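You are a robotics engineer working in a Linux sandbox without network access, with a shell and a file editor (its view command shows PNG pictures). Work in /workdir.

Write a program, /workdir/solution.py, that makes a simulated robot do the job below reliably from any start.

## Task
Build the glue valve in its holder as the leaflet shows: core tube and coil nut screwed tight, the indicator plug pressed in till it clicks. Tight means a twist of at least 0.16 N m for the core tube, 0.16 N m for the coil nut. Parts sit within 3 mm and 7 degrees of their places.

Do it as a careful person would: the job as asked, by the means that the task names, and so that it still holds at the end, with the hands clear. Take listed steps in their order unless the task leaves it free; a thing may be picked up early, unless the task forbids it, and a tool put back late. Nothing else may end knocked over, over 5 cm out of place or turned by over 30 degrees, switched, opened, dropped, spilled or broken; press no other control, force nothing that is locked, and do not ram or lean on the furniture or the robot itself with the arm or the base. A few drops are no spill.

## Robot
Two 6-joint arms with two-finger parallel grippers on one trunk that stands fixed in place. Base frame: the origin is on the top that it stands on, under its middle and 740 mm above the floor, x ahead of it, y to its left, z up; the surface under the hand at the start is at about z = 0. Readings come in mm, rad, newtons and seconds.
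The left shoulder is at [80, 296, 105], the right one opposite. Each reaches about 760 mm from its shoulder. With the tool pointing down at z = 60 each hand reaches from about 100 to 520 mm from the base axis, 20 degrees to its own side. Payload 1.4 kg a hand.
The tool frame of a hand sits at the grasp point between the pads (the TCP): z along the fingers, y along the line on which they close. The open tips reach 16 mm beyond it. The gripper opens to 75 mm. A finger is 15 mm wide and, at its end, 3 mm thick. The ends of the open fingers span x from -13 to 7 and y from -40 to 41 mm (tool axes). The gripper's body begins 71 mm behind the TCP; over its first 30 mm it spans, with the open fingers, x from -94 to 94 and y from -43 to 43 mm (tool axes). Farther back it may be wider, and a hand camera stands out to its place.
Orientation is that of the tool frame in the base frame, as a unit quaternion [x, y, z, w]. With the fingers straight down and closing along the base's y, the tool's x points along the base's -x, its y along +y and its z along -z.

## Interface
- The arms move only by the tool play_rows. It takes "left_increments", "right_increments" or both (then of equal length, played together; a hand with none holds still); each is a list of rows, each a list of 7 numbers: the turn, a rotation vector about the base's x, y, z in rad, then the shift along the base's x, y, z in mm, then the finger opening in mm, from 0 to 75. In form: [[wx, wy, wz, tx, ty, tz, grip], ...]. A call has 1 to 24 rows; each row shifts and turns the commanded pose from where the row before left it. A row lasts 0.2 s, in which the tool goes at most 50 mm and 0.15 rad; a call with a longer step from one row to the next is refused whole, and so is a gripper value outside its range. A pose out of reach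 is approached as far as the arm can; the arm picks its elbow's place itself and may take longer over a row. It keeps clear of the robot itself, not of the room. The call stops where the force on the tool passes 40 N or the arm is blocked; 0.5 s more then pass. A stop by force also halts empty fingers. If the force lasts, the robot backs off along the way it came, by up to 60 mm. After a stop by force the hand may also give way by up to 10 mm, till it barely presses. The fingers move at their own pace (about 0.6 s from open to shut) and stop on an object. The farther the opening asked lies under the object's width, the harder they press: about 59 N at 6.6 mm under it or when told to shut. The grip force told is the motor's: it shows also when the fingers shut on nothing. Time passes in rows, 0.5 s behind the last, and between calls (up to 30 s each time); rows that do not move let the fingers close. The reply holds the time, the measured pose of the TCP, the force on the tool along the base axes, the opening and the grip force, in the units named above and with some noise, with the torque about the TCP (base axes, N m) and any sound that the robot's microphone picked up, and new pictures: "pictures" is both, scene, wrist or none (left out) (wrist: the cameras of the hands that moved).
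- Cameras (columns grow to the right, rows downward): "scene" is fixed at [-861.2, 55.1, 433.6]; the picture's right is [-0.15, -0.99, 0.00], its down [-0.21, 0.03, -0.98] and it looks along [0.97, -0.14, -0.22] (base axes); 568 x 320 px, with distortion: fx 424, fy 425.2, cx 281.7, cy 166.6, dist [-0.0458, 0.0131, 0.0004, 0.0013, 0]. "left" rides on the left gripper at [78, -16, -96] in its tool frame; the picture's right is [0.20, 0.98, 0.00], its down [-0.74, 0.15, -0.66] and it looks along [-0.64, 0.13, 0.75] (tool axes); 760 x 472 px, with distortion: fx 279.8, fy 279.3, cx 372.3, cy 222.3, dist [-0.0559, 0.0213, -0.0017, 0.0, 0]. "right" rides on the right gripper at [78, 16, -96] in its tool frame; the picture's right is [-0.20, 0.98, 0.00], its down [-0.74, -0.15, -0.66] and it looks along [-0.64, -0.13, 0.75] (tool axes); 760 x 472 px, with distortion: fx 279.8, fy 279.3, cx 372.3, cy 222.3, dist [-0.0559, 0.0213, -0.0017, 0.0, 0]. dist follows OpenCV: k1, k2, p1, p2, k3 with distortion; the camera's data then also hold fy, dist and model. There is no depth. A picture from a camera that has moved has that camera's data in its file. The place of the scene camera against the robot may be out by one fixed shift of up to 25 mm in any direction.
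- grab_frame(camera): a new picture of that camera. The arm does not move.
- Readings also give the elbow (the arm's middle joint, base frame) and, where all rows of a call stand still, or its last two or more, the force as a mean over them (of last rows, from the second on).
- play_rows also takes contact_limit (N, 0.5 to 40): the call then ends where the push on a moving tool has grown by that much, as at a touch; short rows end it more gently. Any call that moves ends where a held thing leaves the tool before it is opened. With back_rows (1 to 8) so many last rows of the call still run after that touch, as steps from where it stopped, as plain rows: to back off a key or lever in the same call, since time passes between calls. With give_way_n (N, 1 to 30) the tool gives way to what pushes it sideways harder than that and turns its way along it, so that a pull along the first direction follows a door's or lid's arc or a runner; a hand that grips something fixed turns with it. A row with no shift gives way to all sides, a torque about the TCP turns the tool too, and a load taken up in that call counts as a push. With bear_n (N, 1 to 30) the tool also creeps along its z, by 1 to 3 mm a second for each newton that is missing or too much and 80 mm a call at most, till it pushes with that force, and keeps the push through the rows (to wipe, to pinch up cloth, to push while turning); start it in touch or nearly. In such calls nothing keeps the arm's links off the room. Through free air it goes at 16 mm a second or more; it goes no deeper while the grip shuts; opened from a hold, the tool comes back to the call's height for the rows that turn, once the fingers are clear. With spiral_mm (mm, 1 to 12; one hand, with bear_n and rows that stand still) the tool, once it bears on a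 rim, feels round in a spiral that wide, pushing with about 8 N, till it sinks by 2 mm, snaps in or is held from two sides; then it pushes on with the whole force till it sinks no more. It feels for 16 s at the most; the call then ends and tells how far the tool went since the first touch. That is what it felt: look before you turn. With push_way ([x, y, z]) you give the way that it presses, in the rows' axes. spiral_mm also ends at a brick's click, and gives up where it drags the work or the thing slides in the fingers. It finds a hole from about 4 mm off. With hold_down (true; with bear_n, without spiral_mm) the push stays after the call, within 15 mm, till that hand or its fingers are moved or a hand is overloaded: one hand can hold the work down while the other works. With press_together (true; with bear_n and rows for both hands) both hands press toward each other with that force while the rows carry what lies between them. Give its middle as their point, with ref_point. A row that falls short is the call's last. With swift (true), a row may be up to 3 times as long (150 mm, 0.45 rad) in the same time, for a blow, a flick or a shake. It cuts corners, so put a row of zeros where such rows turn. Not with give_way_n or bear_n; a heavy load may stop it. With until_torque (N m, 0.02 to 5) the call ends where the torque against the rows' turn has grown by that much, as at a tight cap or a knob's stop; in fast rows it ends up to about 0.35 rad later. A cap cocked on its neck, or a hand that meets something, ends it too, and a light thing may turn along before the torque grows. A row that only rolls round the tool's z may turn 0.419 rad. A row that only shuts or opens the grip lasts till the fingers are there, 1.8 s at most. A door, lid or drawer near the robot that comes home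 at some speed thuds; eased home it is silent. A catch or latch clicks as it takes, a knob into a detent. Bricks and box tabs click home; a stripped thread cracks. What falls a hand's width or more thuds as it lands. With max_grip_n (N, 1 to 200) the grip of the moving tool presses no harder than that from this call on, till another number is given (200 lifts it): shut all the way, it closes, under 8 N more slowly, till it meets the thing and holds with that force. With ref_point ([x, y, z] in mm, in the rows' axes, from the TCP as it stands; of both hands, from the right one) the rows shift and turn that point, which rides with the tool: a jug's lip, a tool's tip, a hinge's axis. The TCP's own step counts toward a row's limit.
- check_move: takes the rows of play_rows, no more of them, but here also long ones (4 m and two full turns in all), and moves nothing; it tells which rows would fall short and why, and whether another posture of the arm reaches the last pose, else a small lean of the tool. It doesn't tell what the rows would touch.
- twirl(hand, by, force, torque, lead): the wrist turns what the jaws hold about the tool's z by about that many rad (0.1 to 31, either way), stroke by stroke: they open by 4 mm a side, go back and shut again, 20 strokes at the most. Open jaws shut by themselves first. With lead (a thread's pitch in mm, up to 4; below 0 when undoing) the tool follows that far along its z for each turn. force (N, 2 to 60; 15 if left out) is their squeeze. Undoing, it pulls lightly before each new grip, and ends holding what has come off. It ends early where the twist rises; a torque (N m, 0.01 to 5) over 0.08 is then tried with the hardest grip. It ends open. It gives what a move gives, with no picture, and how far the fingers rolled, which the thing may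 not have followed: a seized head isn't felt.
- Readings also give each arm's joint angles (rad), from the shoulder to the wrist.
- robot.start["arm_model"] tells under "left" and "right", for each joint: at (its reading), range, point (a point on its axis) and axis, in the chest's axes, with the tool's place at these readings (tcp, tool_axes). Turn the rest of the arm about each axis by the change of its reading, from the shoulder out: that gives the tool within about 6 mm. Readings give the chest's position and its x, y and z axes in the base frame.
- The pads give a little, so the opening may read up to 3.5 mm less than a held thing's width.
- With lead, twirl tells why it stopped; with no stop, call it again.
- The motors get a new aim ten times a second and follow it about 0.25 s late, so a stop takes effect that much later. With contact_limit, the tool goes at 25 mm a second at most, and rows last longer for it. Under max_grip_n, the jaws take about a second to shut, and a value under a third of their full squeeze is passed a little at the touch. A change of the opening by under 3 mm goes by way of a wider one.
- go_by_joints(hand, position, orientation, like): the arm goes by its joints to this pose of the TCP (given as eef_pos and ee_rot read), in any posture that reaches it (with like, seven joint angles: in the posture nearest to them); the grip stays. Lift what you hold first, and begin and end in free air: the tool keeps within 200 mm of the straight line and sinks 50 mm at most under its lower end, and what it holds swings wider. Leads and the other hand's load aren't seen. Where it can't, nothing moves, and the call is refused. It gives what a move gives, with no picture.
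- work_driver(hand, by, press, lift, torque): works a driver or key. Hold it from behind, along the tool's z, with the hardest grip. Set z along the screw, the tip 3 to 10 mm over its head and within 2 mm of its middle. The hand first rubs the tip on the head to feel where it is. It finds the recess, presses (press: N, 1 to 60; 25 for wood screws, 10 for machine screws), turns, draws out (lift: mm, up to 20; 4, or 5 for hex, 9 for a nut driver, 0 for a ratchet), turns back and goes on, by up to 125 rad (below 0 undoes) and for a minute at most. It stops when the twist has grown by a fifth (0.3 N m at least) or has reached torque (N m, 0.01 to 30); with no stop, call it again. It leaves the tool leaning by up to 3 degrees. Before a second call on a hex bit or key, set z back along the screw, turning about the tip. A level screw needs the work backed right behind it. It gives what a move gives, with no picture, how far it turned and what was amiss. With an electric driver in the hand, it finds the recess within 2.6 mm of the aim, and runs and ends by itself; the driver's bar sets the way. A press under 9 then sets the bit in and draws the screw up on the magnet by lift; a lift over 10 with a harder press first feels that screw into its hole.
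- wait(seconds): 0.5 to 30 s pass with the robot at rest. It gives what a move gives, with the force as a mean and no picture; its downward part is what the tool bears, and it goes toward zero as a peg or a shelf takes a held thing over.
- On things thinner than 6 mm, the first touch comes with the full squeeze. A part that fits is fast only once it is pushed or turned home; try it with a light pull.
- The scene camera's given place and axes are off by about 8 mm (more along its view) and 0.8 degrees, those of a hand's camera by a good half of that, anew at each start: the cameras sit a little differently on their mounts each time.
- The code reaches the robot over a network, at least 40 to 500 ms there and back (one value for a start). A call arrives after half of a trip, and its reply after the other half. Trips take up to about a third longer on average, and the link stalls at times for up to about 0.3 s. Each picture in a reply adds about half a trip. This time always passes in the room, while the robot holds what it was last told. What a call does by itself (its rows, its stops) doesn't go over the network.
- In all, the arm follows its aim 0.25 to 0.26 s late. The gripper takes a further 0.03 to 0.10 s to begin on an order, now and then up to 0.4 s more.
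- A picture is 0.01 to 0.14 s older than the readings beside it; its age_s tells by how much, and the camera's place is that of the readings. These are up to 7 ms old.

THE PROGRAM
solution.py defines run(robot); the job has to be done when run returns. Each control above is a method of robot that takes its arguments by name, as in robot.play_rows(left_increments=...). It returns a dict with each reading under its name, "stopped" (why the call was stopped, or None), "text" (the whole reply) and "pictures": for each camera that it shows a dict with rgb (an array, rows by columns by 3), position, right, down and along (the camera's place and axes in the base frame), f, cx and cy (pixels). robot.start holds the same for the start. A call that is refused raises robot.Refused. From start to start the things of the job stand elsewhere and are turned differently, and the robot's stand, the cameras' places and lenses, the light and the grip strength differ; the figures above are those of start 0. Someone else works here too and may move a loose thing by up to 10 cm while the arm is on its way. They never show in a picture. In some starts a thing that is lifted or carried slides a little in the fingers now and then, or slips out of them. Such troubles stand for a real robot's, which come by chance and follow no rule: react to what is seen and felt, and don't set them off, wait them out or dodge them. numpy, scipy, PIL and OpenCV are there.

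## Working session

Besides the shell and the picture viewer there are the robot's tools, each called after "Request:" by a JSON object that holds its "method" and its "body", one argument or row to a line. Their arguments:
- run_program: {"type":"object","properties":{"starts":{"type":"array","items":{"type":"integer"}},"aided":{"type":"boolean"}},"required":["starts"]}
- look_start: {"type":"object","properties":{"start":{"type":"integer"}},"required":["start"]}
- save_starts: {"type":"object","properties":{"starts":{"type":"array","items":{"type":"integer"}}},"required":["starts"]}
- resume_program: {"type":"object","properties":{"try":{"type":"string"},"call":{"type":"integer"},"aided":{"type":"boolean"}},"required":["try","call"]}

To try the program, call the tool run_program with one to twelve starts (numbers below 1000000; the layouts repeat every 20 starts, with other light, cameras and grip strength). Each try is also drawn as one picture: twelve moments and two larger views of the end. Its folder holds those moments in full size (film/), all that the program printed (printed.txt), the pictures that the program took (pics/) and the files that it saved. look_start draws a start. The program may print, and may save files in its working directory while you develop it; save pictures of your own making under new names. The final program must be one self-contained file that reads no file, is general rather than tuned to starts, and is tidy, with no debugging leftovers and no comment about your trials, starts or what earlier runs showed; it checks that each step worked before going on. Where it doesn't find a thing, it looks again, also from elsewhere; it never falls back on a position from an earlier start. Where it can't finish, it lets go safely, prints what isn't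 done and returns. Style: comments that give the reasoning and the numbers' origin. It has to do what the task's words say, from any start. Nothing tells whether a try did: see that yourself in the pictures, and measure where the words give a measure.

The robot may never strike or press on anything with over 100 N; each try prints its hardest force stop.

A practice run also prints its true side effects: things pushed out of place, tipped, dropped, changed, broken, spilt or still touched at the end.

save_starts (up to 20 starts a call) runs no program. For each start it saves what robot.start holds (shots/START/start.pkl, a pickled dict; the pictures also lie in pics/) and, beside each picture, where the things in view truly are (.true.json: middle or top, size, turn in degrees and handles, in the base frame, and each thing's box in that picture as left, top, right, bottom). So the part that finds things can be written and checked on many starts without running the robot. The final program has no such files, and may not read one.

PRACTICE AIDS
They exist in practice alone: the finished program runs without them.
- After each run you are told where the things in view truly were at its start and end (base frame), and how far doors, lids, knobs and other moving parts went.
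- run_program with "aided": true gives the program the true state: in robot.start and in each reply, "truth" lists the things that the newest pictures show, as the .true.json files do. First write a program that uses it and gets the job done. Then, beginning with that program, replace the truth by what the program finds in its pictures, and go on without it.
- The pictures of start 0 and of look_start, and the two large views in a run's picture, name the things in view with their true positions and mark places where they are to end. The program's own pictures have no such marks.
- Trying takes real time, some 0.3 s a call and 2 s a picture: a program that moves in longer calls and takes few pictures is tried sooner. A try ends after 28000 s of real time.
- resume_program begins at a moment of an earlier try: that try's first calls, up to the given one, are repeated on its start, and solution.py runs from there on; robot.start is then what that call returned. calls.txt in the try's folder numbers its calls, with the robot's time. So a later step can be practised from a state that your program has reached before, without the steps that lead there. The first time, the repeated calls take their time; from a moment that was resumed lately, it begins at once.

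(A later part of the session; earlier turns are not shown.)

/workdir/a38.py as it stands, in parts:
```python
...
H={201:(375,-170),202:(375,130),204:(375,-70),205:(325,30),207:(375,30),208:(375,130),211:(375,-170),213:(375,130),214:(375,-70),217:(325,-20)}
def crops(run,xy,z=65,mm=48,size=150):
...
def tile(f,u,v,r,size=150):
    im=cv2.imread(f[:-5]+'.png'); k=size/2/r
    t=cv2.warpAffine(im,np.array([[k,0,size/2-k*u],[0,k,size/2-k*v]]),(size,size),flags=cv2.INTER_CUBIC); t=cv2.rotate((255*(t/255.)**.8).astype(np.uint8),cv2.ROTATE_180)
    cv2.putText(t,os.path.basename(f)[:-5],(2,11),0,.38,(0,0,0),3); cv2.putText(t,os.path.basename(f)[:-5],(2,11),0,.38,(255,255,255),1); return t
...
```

Request:
{"method": "run_program", "body": {
  "starts": [240,243,246,249,250,252,255,256,258,259]
}}

```text
start 240: the program ran to its end; ended at 1571 s after 977 calls; force stops 0; side effects: none; picture: runs/055_start240/film.png
truly, at the start (base frame, mm): valve body middle [449.0, -271.0, 18.0], turned -141.0 degrees; brass nozzle middle [158.0, -116.0, 17.0], turned -11.0 degrees; armature needle middle [200.0, -204.0, 6.0], turned 168.0 degrees; return spring middle [196.0, -29.0, 33.0], turned -32.0 degrees; round coil middle [623.0, -324.0, 18.0], turned -17.0 degrees; core tube middle [265.0, -112.0, 33.0], turned -31.0 degrees; coil nut middle [377.0, 3.0, 8.0], turned 53.0 degrees; indicator plug middle [234.0, -53.0, 39.0], turned -32.0 degrees; shim carton middle [304.0, 375.0, 26.0], turned -45.0 degrees; valve parts block middle [177.0, -18.0, 15.0], turned -32.0 degrees; leaflet middle [568.0, 45.0, 133.0], turned -45.0 degrees
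truly, at the end (base frame, mm): valve body middle [390.0, -143.0, 44.0], turned -46.0 degrees; round coil middle [376.0, -129.0, 84.0], turned -44.0 degrees; core tube middle [385.0, -138.0, 85.0], turned 170.0 degrees; coil nut middle [385.0, -138.0, 111.0], turned 37.0 degrees; indicator plug middle [362.0, -115.0, 101.0], turned -44.0 degrees; shim carton middle [304.0, 375.0, 26.0], turned -45.0 degrees; valve parts block middle [177.0, -18.0, 15.0], turned -32.0 degrees; leaflet middle [568.0, 45.0, 133.0], turned -45.0 degrees
The tube is tight: 0.40 N m.
coil: the right arm stopped: stopped in row 10 (right hand): the held thing left the tool; the commanded pose is now the measured one
The nut is tight: 0.26 N m.
The valve is built.

start 243: the program ran to its end; ended at 1709 s after 1007 calls; force stops 0; side effects: none; picture: runs/055_start243/film.png
truly, at the start (base frame, mm): brass nozzle middle [429.0, 301.0, 17.0], turned 76.0 degrees; armature needle middle [196.0, 200.0, 6.0], turned -93.0 degrees; return spring middle [349.0, 156.0, 33.0], turned -68.0 degrees; round coil middle [246.0, -193.0, 18.0], turned -158.0 degrees; core tube middle [420.0, -169.0, 33.0], turned -98.0 degrees; coil nut middle [309.0, -132.0, 8.0], turned -156.0 degrees; indicator plug middle [366.0, 115.0, 39.0], turned -68.0 degrees; valve parts block middle [341.0, 176.0, 15.0], turned -68.0 degrees; grease tub middle [630.0, -350.0, 37.0], turned -90.0 degrees; shim carton middle [630.0, 400.0, 26.0], turned -90.0 degrees; leaflet middle [569.0, -34.0, 133.0], turned -90.0 degrees; clogged element middle [315.0, -660.0, 32.0], turned -90.0 degrees
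truly, at the end (base frame, mm): valve body middle [325.0, -27.0, 44.0], turned -91.0 degrees; round coil middle [325.0, -7.0, 84.0], turned -91.0 degrees; core tube middle [325.0, -20.0, 85.0], turned -109.0 degrees; coil nut middle [325.0, -20.0, 111.0], turned 34.0 degrees; indicator plug middle [325.0, 13.0, 101.0], turned -91.0 degrees; clogged element middle [315.0, -660.0, 32.0], turned -90.0 degrees; valve parts block middle [341.0, 176.0, 15.0], turned -68.0 degrees; filter cover middle [295.0, -860.0, 89.0], turned -90.0 degrees
The tube is tight: 0.45 N m.
The nut is tight: 0.27 N m.
The valve is built.

start 246: the program ran to its end; ended at 1583 s after 885 calls; force stops 0; side effects: none; picture: runs/055_start246/film.png
truly, at the start (base frame, mm): valve body middle [173.0, 39.0, 18.0], turned -73.0 degrees; brass nozzle middle [375.0, 27.0, 17.0], turned 2.0 degrees; armature needle middle [458.0, -165.0, 11.0], turned 67.0 degrees; round coil middle [450.0, -386.0, 18.0], turned -156.0 degrees; core tube middle [223.0, -165.0, 33.0], turned 152.0 degrees; coil nut middle [304.0, -65.0, 8.0], turned 9.0 degrees; indicator plug middle [320.0, 50.0, 39.0], turned -33.0 degrees; shim carton middle [304.0, 375.0, 26.0], turned -45.0 degrees; valve parts block middle [265.0, 87.0, 15.0], turned -33.0 degrees; leaflet middle [546.0, 57.0, 133.0], turned -46.0 degrees
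truly, at the end (base frame, mm): valve body middle [390.0, -143.0, 44.0], turned -46.0 degrees; round coil middle [376.0, -128.0, 84.0], turned -45.0 degrees; core tube middle [385.0, -138.0, 85.0], turned -143.0 degrees; coil nut middle [385.0, -138.0, 111.0], turned -1.0 degrees; indicator plug middle [362.0, -115.0, 101.0], turned 137.0 degrees; shim carton middle [304.0, 375.0, 26.0], turned -45.0 degrees; valve parts block middle [265.0, 87.0, 15.0], turned -33.0 degrees; leaflet middle [546.0, 57.0, 133.0], turned -46.0 degrees
needle: the right arm stopped: the needle slipped out
The tube is tight: 0.47 N m.
coil: the coil is not seen where it was
The nut is tight: 0.26 N m.
The valve is built.

start 249: the program ran to its end; ended at 1686 s after 995 calls; force stops 0; side effects: none; picture: runs/055_start249/film.png
truly, at the start (base frame, mm): valve body middle [548.0, 134.0, 18.0], turned 138.0 degrees; brass nozzle middle [347.0, -65.0, 17.0], turned -90.0 degrees; armature needle middle [430.0, -114.0, 8.0], turned 65.0 degrees; round coil middle [457.0, -232.0, 18.0], turned -86.0 degrees; core tube middle [290.0, -235.0, 33.0], turned 51.0 degrees; coil nut middle [314.0, -2.0, 8.0], turned 46.0 degrees; indicator plug middle [418.0, -50.0, 39.0], turned -81.0 degrees; leaflet middle [607.0, -225.0, 133.0], turned -86.0 degrees; valve parts block middle [408.0, 15.0, 15.0], turned -81.0 degrees; shim carton middle [680.0, 250.0, 26.0], turned -90.0 degrees
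truly, at the end (base frame, mm): valve body middle [375.0, -177.0, 44.0], turned -91.0 degrees; round coil middle [375.0, -157.0, 84.0], turned -91.0 degrees; core tube middle [375.0, -170.0, 85.0], turned 34.0 degrees; coil nut middle [375.0, -170.0, 111.0], turned 50.0 degrees; indicator plug middle [375.0, -137.0, 101.0], turned -91.0 degrees; exchange valve middle [295.0, 720.0, 23.0], turned -90.0 degrees; clogged element middle [365.0, -810.0, 32.0], turned -90.0 degrees
truly, parts that move: brown mailer right inner wall turns from 90 (shut) to 0 (open) degrees: 0 at the start, 0 to 0 on the way, 0 at the end
needle: a move leaves the reach of the right arm
needle: the needle is not seen where it was
The tube is tight: 0.38 N m.
The nut is tight: 0.26 N m.
The valve is built.

start 250: the program ran to its end; ended at 1539 s after 930 calls; force stops 0; side effects: none; picture: runs/055_start250/film.png
truly, at the start (base frame, mm): valve body middle [193.0, 139.0, 18.0], turned -89.0 degrees; brass nozzle middle [384.0, 81.0, 15.0], turned 133.0 degrees; armature needle middle [260.0, 59.0, 6.0], turned 123.0 degrees; return spring middle [435.0, 222.0, 33.0], turned -115.0 degrees; round coil middle [316.0, -286.0, 18.0], turned 32.0 degrees; core tube middle [311.0, -96.0, 33.0], turned 117.0 degrees; coil nut middle [250.0, 114.0, 8.0], turned -102.0 degrees; indicator plug middle [416.0, 182.0, 39.0], turned -115.0 degrees; valve parts block middle [444.0, 242.0, 15.0], turned -115.0 degrees; grease tub middle [680.0, -300.0, 37.0], turned -90.0 degrees; clogged element middle [365.0, -610.0, 32.0], turned -90.0 degrees; shim carton middle [680.0, 450.0, 26.0], turned -90.0 degrees; leaflet middle [624.0, 29.0, 133.0], turned -92.0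 degrees
truly, at the end (base frame, mm): valve body middle [375.0, 23.0, 44.0], turned -91.0 degrees; round coil middle [375.0, 43.0, 84.0], turned -91.0 degrees; core tube middle [375.0, 30.0, 85.0], turned -45.0 degrees; coil nut middle [375.0, 30.0, 111.0], turned 56.0 degrees; indicator plug middle [376.0, 63.0, 101.0], turned -91.0 degrees; clogged element middle [365.0, -610.0, 32.0], turned -90.0 degrees; valve parts block middle [444.0, 242.0, 15.0], turned -115.0 degrees; filter cover middle [345.0, -810.0, 89.0], turned -90.0 degrees
The tube is tight: 0.38 N m.
The nut is tight: 0.27 N m.
The valve is built.

start 252: the program ran to its end; ended at 1628 s after 729 calls; force stops 0; side effects: none; picture: runs/055_start252/film.png
truly, at the start (base frame, mm): valve body middle [255.0, -168.0, 18.0], turned 26.0 degrees; brass nozzle middle [210.0, -15.0, 17.0], turned 115.0 degrees; armature needle middle [143.0, 248.0, 6.0], turned -58.0 degrees; return spring middle [241.0, 82.0, 33.0], turned -25.0 degrees; round coil middle [488.0, -172.0, 18.0], turned -136.0 degrees; core tube middle [189.0, -64.0, 33.0], turned 34.0 degrees; coil nut middle [258.0, -340.0, 8.0], turned 151.0 degrees; indicator plug middle [281.0, 64.0, 39.0], turned -25.0 degrees; shim carton middle [233.0, 445.0, 26.0], turned -45.0 degrees; valve parts block middle [222.0, 91.0, 15.0], turned -25.0 degrees; leaflet middle [498.0, 116.0, 133.0], turned -45.0 degrees; grease tub middle [764.0, -85.0, 37.0], turned -45.0 degrees
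truly, at the end (base frame, mm): valve body middle [319.0, -72.0, 44.0], turned -45.0 degrees; armature needle middle [143.0, 248.0, 6.0], turned -58.0 degrees; round coil middle [488.0, -172.0, 18.0], turned -136.0 degrees; core tube middle [189.0, -64.0, 33.0], turned 34.0 degrees; coil nut middle [258.0, -340.0, 8.0], turned 151.0 degrees; indicator plug middle [281.0, 64.0, 39.0], turned -25.0 degrees; shim carton middle [233.0, 445.0, 26.0], turned -45.0 degrees; valve parts block middle [222.0, 91.0, 15.0], turned -25.0 degrees; leaflet middle [498.0, 116.0, 133.0], turned -45.0 degrees
body: the right arm stopped: stopped in row 9 (right hand): the held thing left the tool; the commanded pose is now the measured one
needle: neither hand can take the needle where it is
needle: the needle is not to be found
needle: the needle is not to be found
needle: the needle is not to be found
Not done: needle, spring, tube, coil, nut, plug (the needle is not in place)

start 255: the program ran to its end; ended at 1522 s after 927 calls; force stops 0; side effects: none; picture: runs/055_start255/film.png
truly, at the start (base frame, mm): valve body middle [473.0, 92.0, 18.0], turned -57.0 degrees; brass nozzle middle [485.0, 174.0, 17.0], turned -168.0 degrees; armature needle middle [224.0, -30.0, 6.0], turned 79.0 degrees; return spring middle [394.0, 191.0, 33.0], turned -84.0 degrees; round coil middle [129.0, -122.0, 18.0], turned -160.0 degrees; core tube middle [398.0, -227.0, 33.0], turned -77.0 degrees; coil nut middle [476.0, -55.0, 8.0], turned 17.0 degrees; indicator plug middle [398.0, 148.0, 39.0], turned -84.0 degrees; valve parts block middle [391.0, 213.0, 15.0], turned -84.0 degrees; grease tub middle [680.0, -300.0, 37.0], turned -90.0 degrees; clogged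 element middle [365.0, -610.0, 32.0], turned -90.0 degrees; shim carton middle [680.0, 450.0, 26.0], turned -90.0 degrees; leaflet middle [626.0, -3.0, 133.0], turned -92.0 degrees
truly, at the end (base frame, mm): valve body middle [375.0, 23.0, 44.0], turned -91.0 degrees; round coil middle [375.0, 43.0, 84.0], turned -89.0 degrees; core tube middle [375.0, 30.0, 85.0], turned -84.0 degrees; coil nut middle [375.0, 30.0, 111.0], turned -1.0 degrees; indicator plug middle [375.0, 63.0, 101.0], turned -90.0 degrees; clogged element middle [365.0, -610.0, 32.0], turned -90.0 degrees; valve parts block middle [391.0, 213.0, 15.0], turned -84.0 degrees; filter cover middle [345.0, -810.0, 89.0], turned -90.0 degrees
The tube is tight: 0.45 N m.
The nut is tight: 0.29 N m.
The valve is built.

start 256: the program ran to its end; ended at 2016 s after 1032 calls; force stops 0; side effects: none; picture: runs/055_start256/film.png
truly, at the start (base frame, mm): valve body middle [437.0, -12.0, 18.0], turned 34.0 degrees; brass nozzle middle [210.0, 220.0, 17.0], turned 152.0 degrees; armature needle middle [375.0, -85.0, 6.0], turned 179.0 degrees; return spring middle [389.0, 223.0, 33.0], turned -72.0 degrees; round coil middle [174.0, -147.0, 18.0], turned 169.0 degrees; core tube middle [322.0, -77.0, 33.0], turned -43.0 degrees; coil nut middle [250.0, 134.0, 8.0], turned -86.0 degrees; indicator plug middle [403.0, 181.0, 39.0], turned -72.0 degrees; valve parts block middle [383.0, 244.0, 15.0], turned -72.0 degrees; grease tub middle [630.0, -300.0, 37.0], turned -90.0 degrees; shim carton middle [630.0, 450.0, 26.0], turned -90.0 degrees; leaflet middle [584.0, 30.0, 133.0], turned -90.0 degrees; clogged element middle [315.0, -610.0, 32.0], turned -90.0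 degrees
truly, at the end (base frame, mm): valve body middle [325.0, 23.0, 44.0], turned -91.0 degrees; round coil middle [325.0, 43.0, 84.0], turned -91.0 degrees; core tube middle [325.0, 30.0, 85.0], turned -19.0 degrees; coil nut middle [325.0, 30.0, 111.0], turned 63.0 degrees; indicator plug middle [326.0, 63.0, 101.0], turned -92.0 degrees; clogged element middle [315.0, -610.0, 32.0], turned -90.0 degrees; valve parts block middle [383.0, 244.0, 15.0], turned -72.0 degrees; filter cover middle [295.0, -810.0, 89.0], turned -90.0 degrees
tube: the left arm stopped: it fell short of its aim
The tube is tight: 0.46 N m.
nut: the nut is not seen where it was
The nut is tight: 0.29 N m.
The valve is built.

start 258: the program ran to its end; ended at 1538 s after 852 calls; force stops 0; side effects: none; picture: runs/055_start258/film.png
truly, at the start (base frame, mm): valve body middle [264.0, 373.0, 18.0], turned 178.0 degrees; brass nozzle middle [343.0, 267.0, 17.0], turned 86.0 degrees; armature needle middle [408.0, -2.0, 6.0], turned 31.0 degrees; return spring middle [391.0, 371.0, 33.0], turned -76.0 degrees; round coil middle [537.0, -117.0, 18.0], turned -43.0 degrees; core tube middle [243.0, 178.0, 33.0], turned 84.0 degrees; coil nut middle [218.0, 102.0, 8.0], turned -107.0 degrees; indicator plug middle [401.0, 329.0, 39.0], turned -76.0 degrees; valve parts block middle [385.0, 393.0, 15.0], turned -76.0 degrees; clogged element middle [365.0, -510.0, 32.0], turned -90.0 degrees; leaflet middle [601.0, 162.0, 133.0], turned -89.0 degrees; grease tub middle [680.0, -200.0, 37.0], turned -90.0 degrees; filter cover middle [345.0, -710.0, 89.0], turned -90.0 degrees
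truly, at the end (base frame, mm): valve body middle [375.0, 123.0, 44.0], turned -91.0 degrees; round coil middle [375.0, 143.0, 84.0], turned -89.0 degrees; core tube middle [375.0, 130.0, 85.0], turned 84.0 degrees; coil nut middle [375.0, 130.0, 111.0], turned -79.0 degrees; indicator plug middle [375.0, 163.0, 101.0], turned 91.0 degrees; clogged element middle [365.0, -510.0, 32.0], turned -90.0 degrees; valve parts block middle [386.0, 393.0, 15.0], turned -76.0 degrees; filter cover middle [345.0, -710.0, 89.0], turned -90.0 degrees
needle: the right arm stopped: the needle slipped out
The tube is tight: 0.43 N m.
The nut is tight: 0.27 N m.
The valve is built.

start 259: the program ran to its end; ended at 1667 s after 947 calls; force stops 0; side effects: none; picture: runs/055_start259/film.png
truly, at the start (base frame, mm): valve body middle [323.0, 172.0, 18.0], turned -7.0 degrees; brass nozzle middle [304.0, 258.0, 17.0], turned 145.0 degrees; armature needle middle [366.0, 354.0, 6.0], turned 158.0 degrees; return spring middle [460.0, 205.0, 33.0], turned -68.0 degrees; round coil middle [350.0, -128.0, 18.0], turned -93.0 degrees; core tube middle [203.0, 135.0, 33.0], turned 150.0 degrees; coil nut middle [289.0, 118.0, 8.0], turned -161.0 degrees; indicator plug middle [476.0, 164.0, 39.0], turned -68.0 degrees; valve parts block middle [451.0, 225.0, 15.0], turned -68.0 degrees; grease tub middle [680.0, -300.0, 37.0], turned -90.0 degrees; clogged element middle [365.0, -610.0, 32.0], turned -90.0 degrees; shim carton middle [680.0, 450.0, 26.0], turned -90.0 degrees; leaflet middle [624.0, 27.0, 133.0], turned -91.0 degrees
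truly, at the end (base frame, mm): valve body middle [375.0, 23.0, 44.0], turned -91.0 degrees; round coil middle [375.0, 43.0, 84.0], turned -91.0 degrees; core tube middle [375.0, 30.0, 85.0], turned 105.0 degrees; coil nut middle [375.0, 30.0, 111.0], turned 163.0 degrees; indicator plug middle [376.0, 63.0, 101.0], turned -91.0 degrees; clogged element middle [365.0, -610.0, 32.0], turned -90.0 degrees; filter cover middle [345.0, -810.0, 89.0], turned -90.0 degrees; valve parts block middle [451.0, 225.0, 15.0], turned -68.0 degrees
needle: the needle is not seen where it was
The tube is tight: 0.35 N m.
The nut is tight: 0.27 N m.
The valve is built.
```

```bash
cd /workdir && sed -i 's/^H={/H={240:(385,-138),243:(325,-20),246:(385,-138),249:(375,-170),250:(375,30),255:(375,30),256:(325,30),258:(375,130),259:(375,30),/' a38.py && python3 a38.py 055 240 243 246 249 250 && cp v/a.png v/b.png && python3 a38.py 055 255 256 258 259; cmp solution.py v/clean_055.py && echo same
```

```text
same
```

View /workdir/v/b.png

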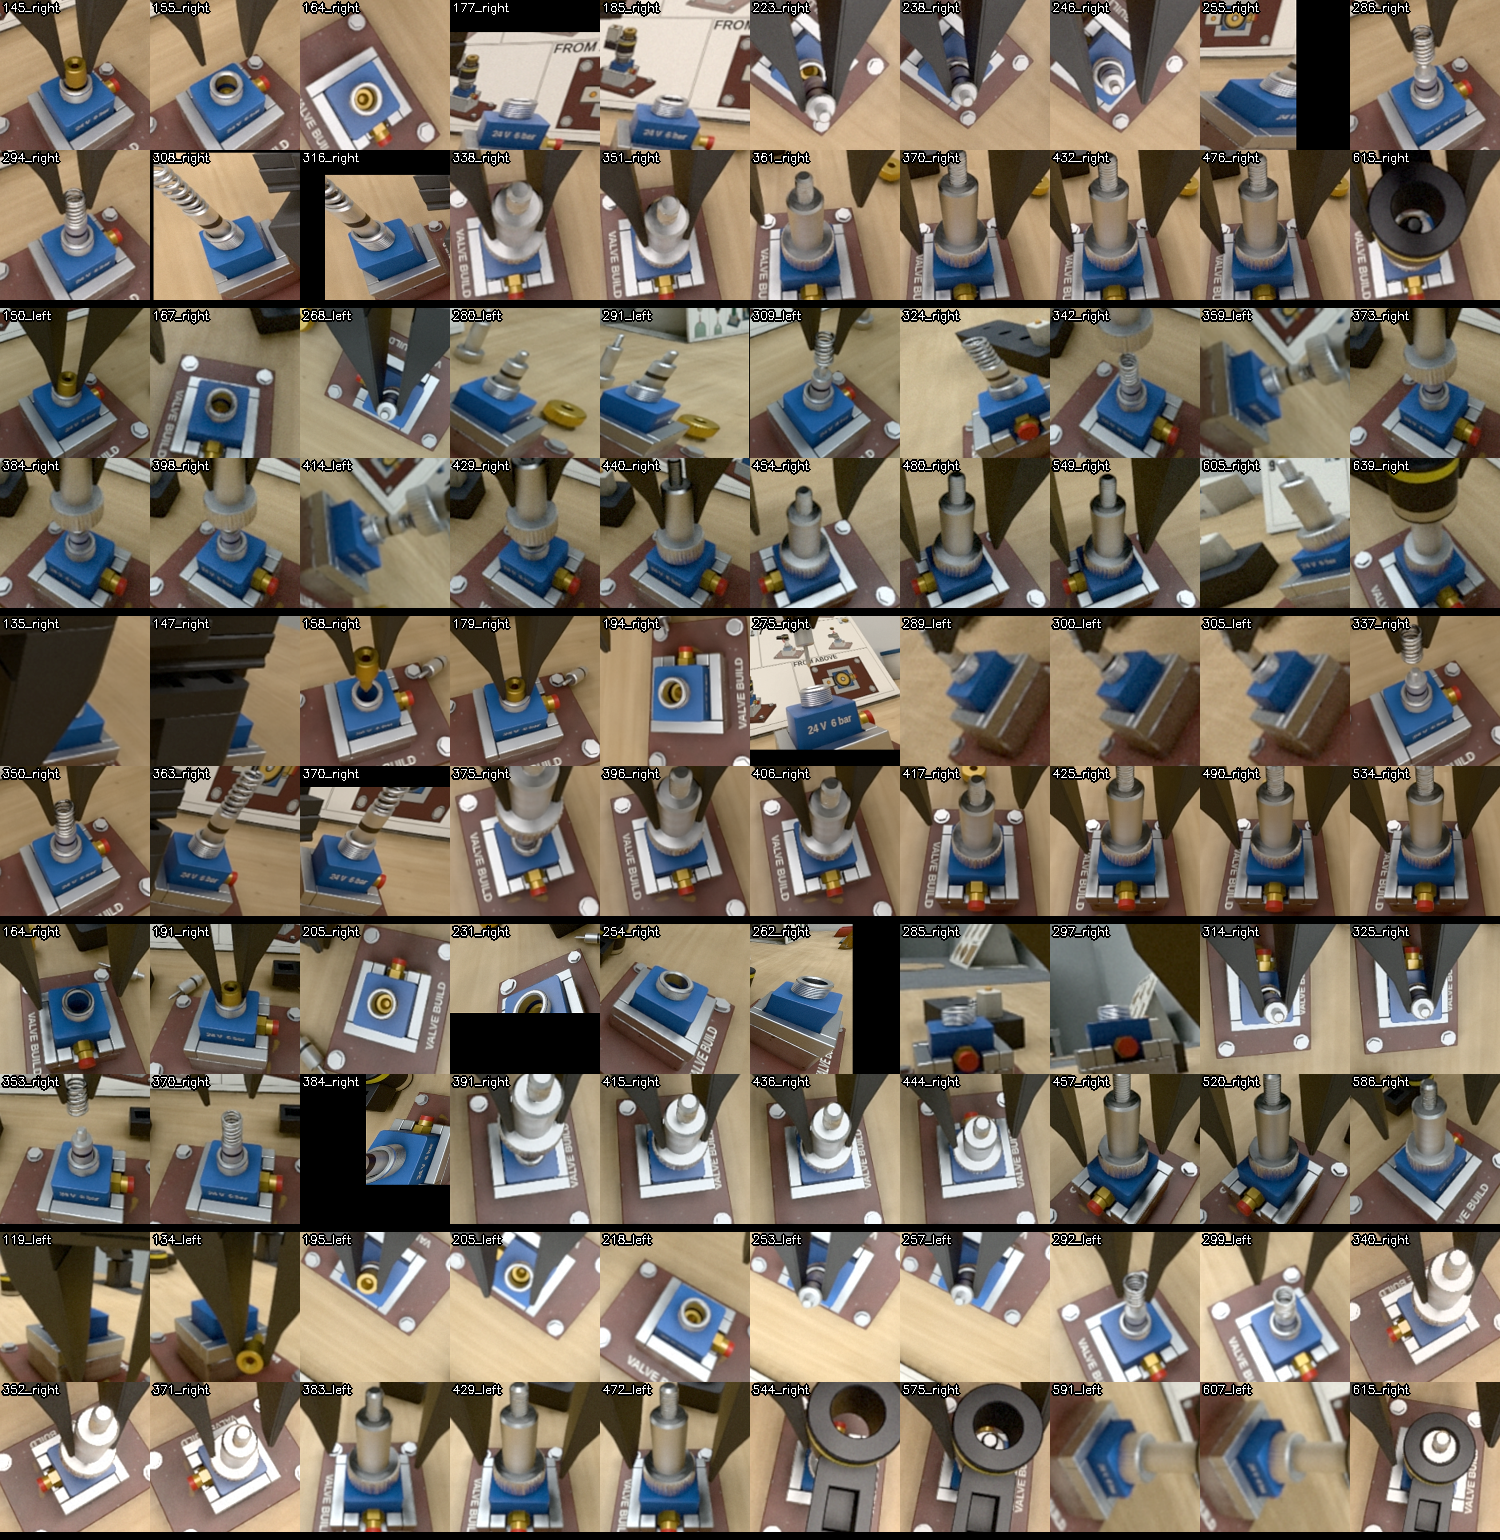

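View /workdir/v/a.png

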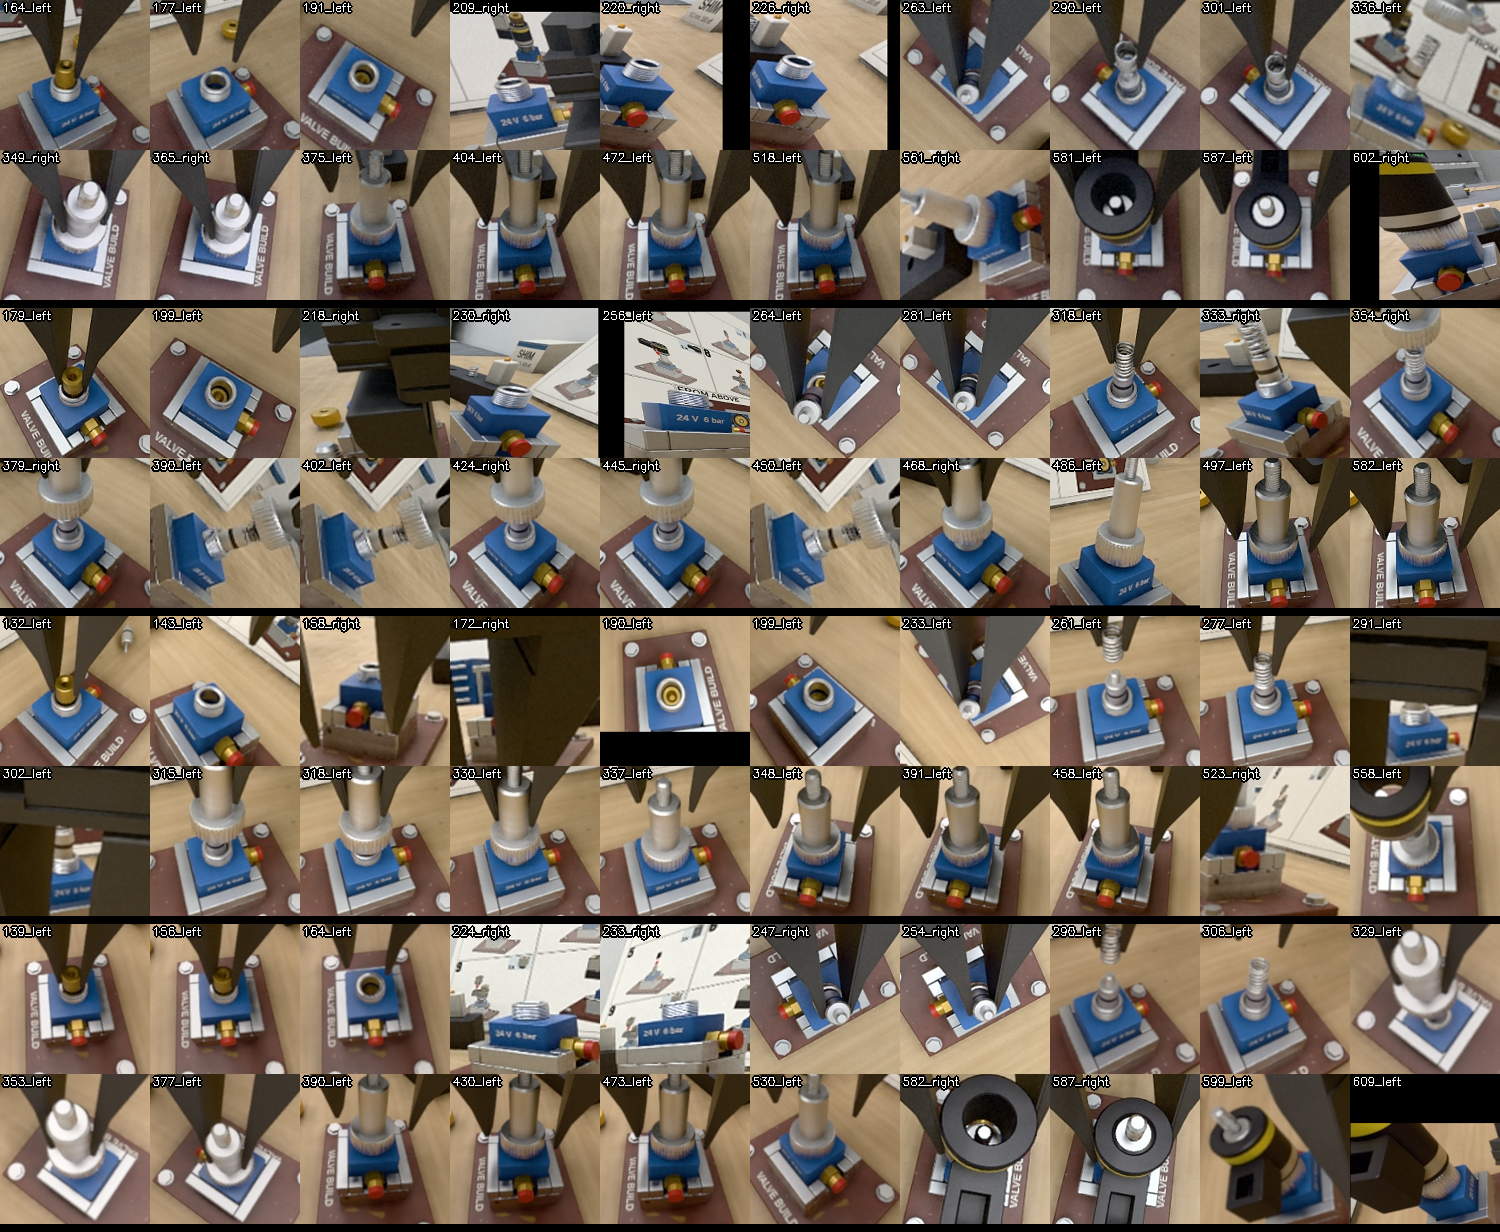

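View /workdir/runs/055_start252/film.png

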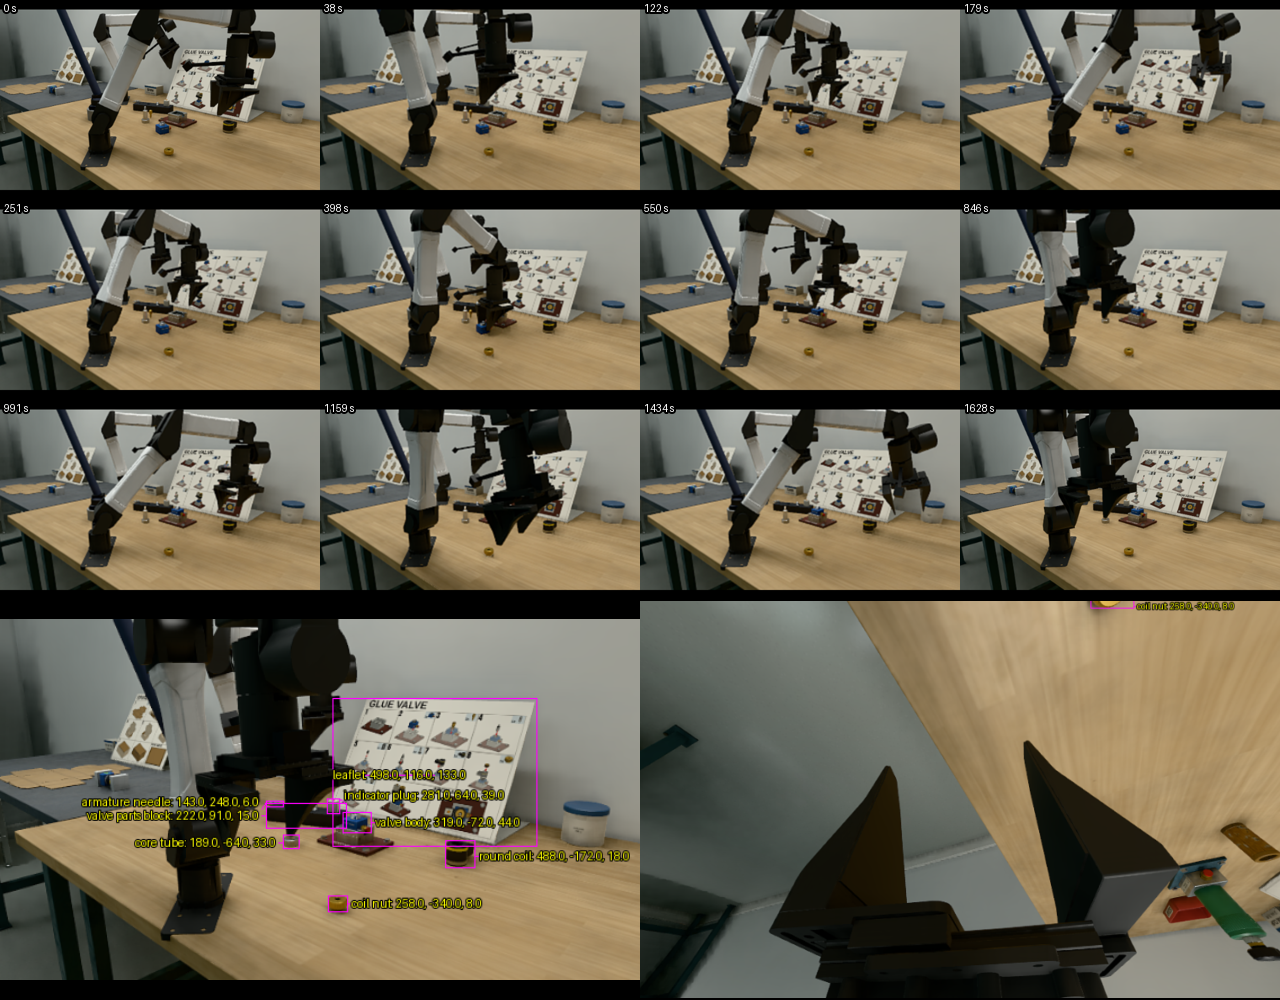

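```bash
cd /workdir; python3 - <<'EOF'
from a38 import *
T=[]
for s in (240,243,246,249,250,255,256,258,259):
    C=crops(f'055_start{s}',H[s],z=90,mm=62)
    t=[tile(*c,size=250) for c in C[-2:]]
    for x in t: cv2.putText(x,str(s),(2,240),0,.6,(0,0,255),2)
    T+=t
cv2.imwrite('v/a.png',np.vstack([np.hstack(T[i:i+6]) for i in (0,6,12)]))
EOF
grep -n -i "start [0-9]\|trial\|debug\|TODO\|open(" solution.py
```

```text
(no output)
```

View /workdir/v/a.png

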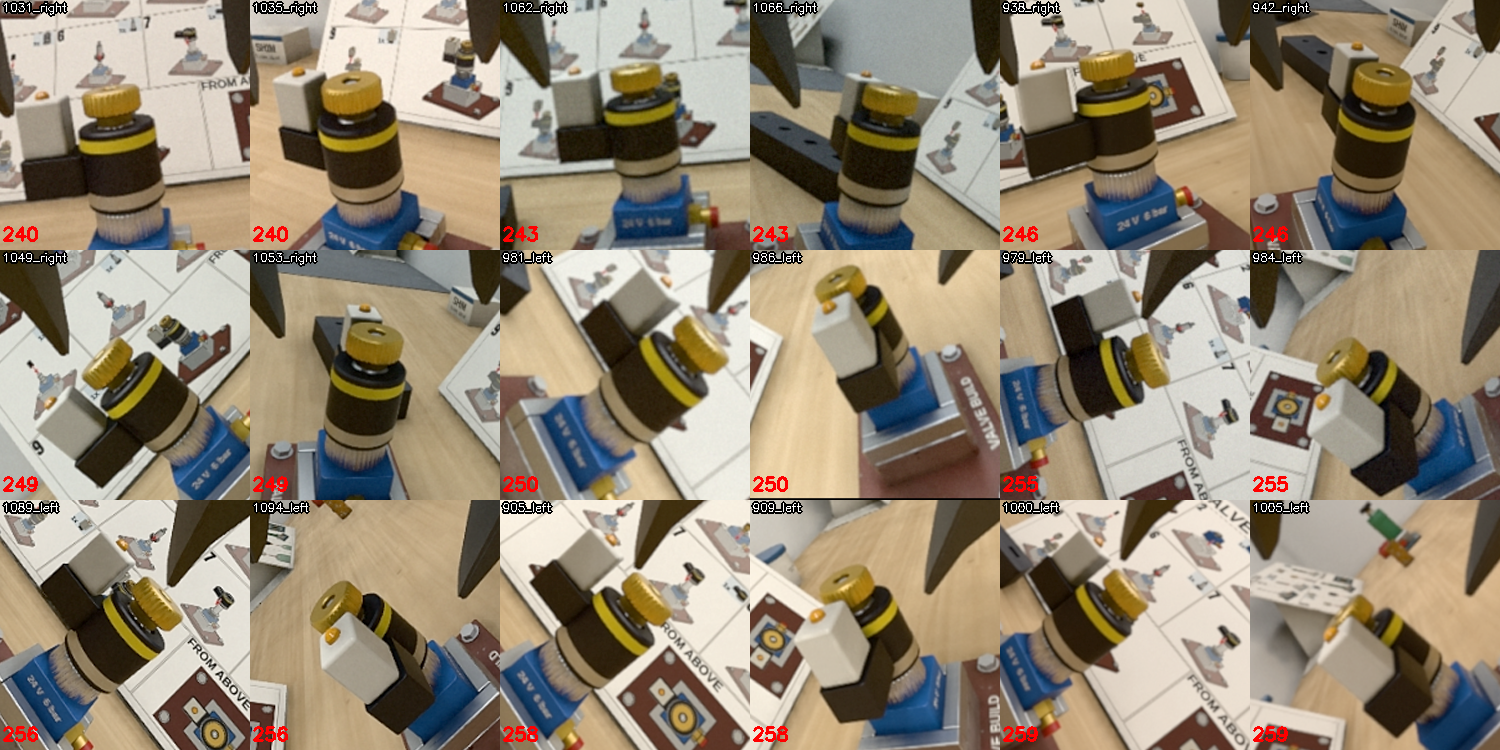

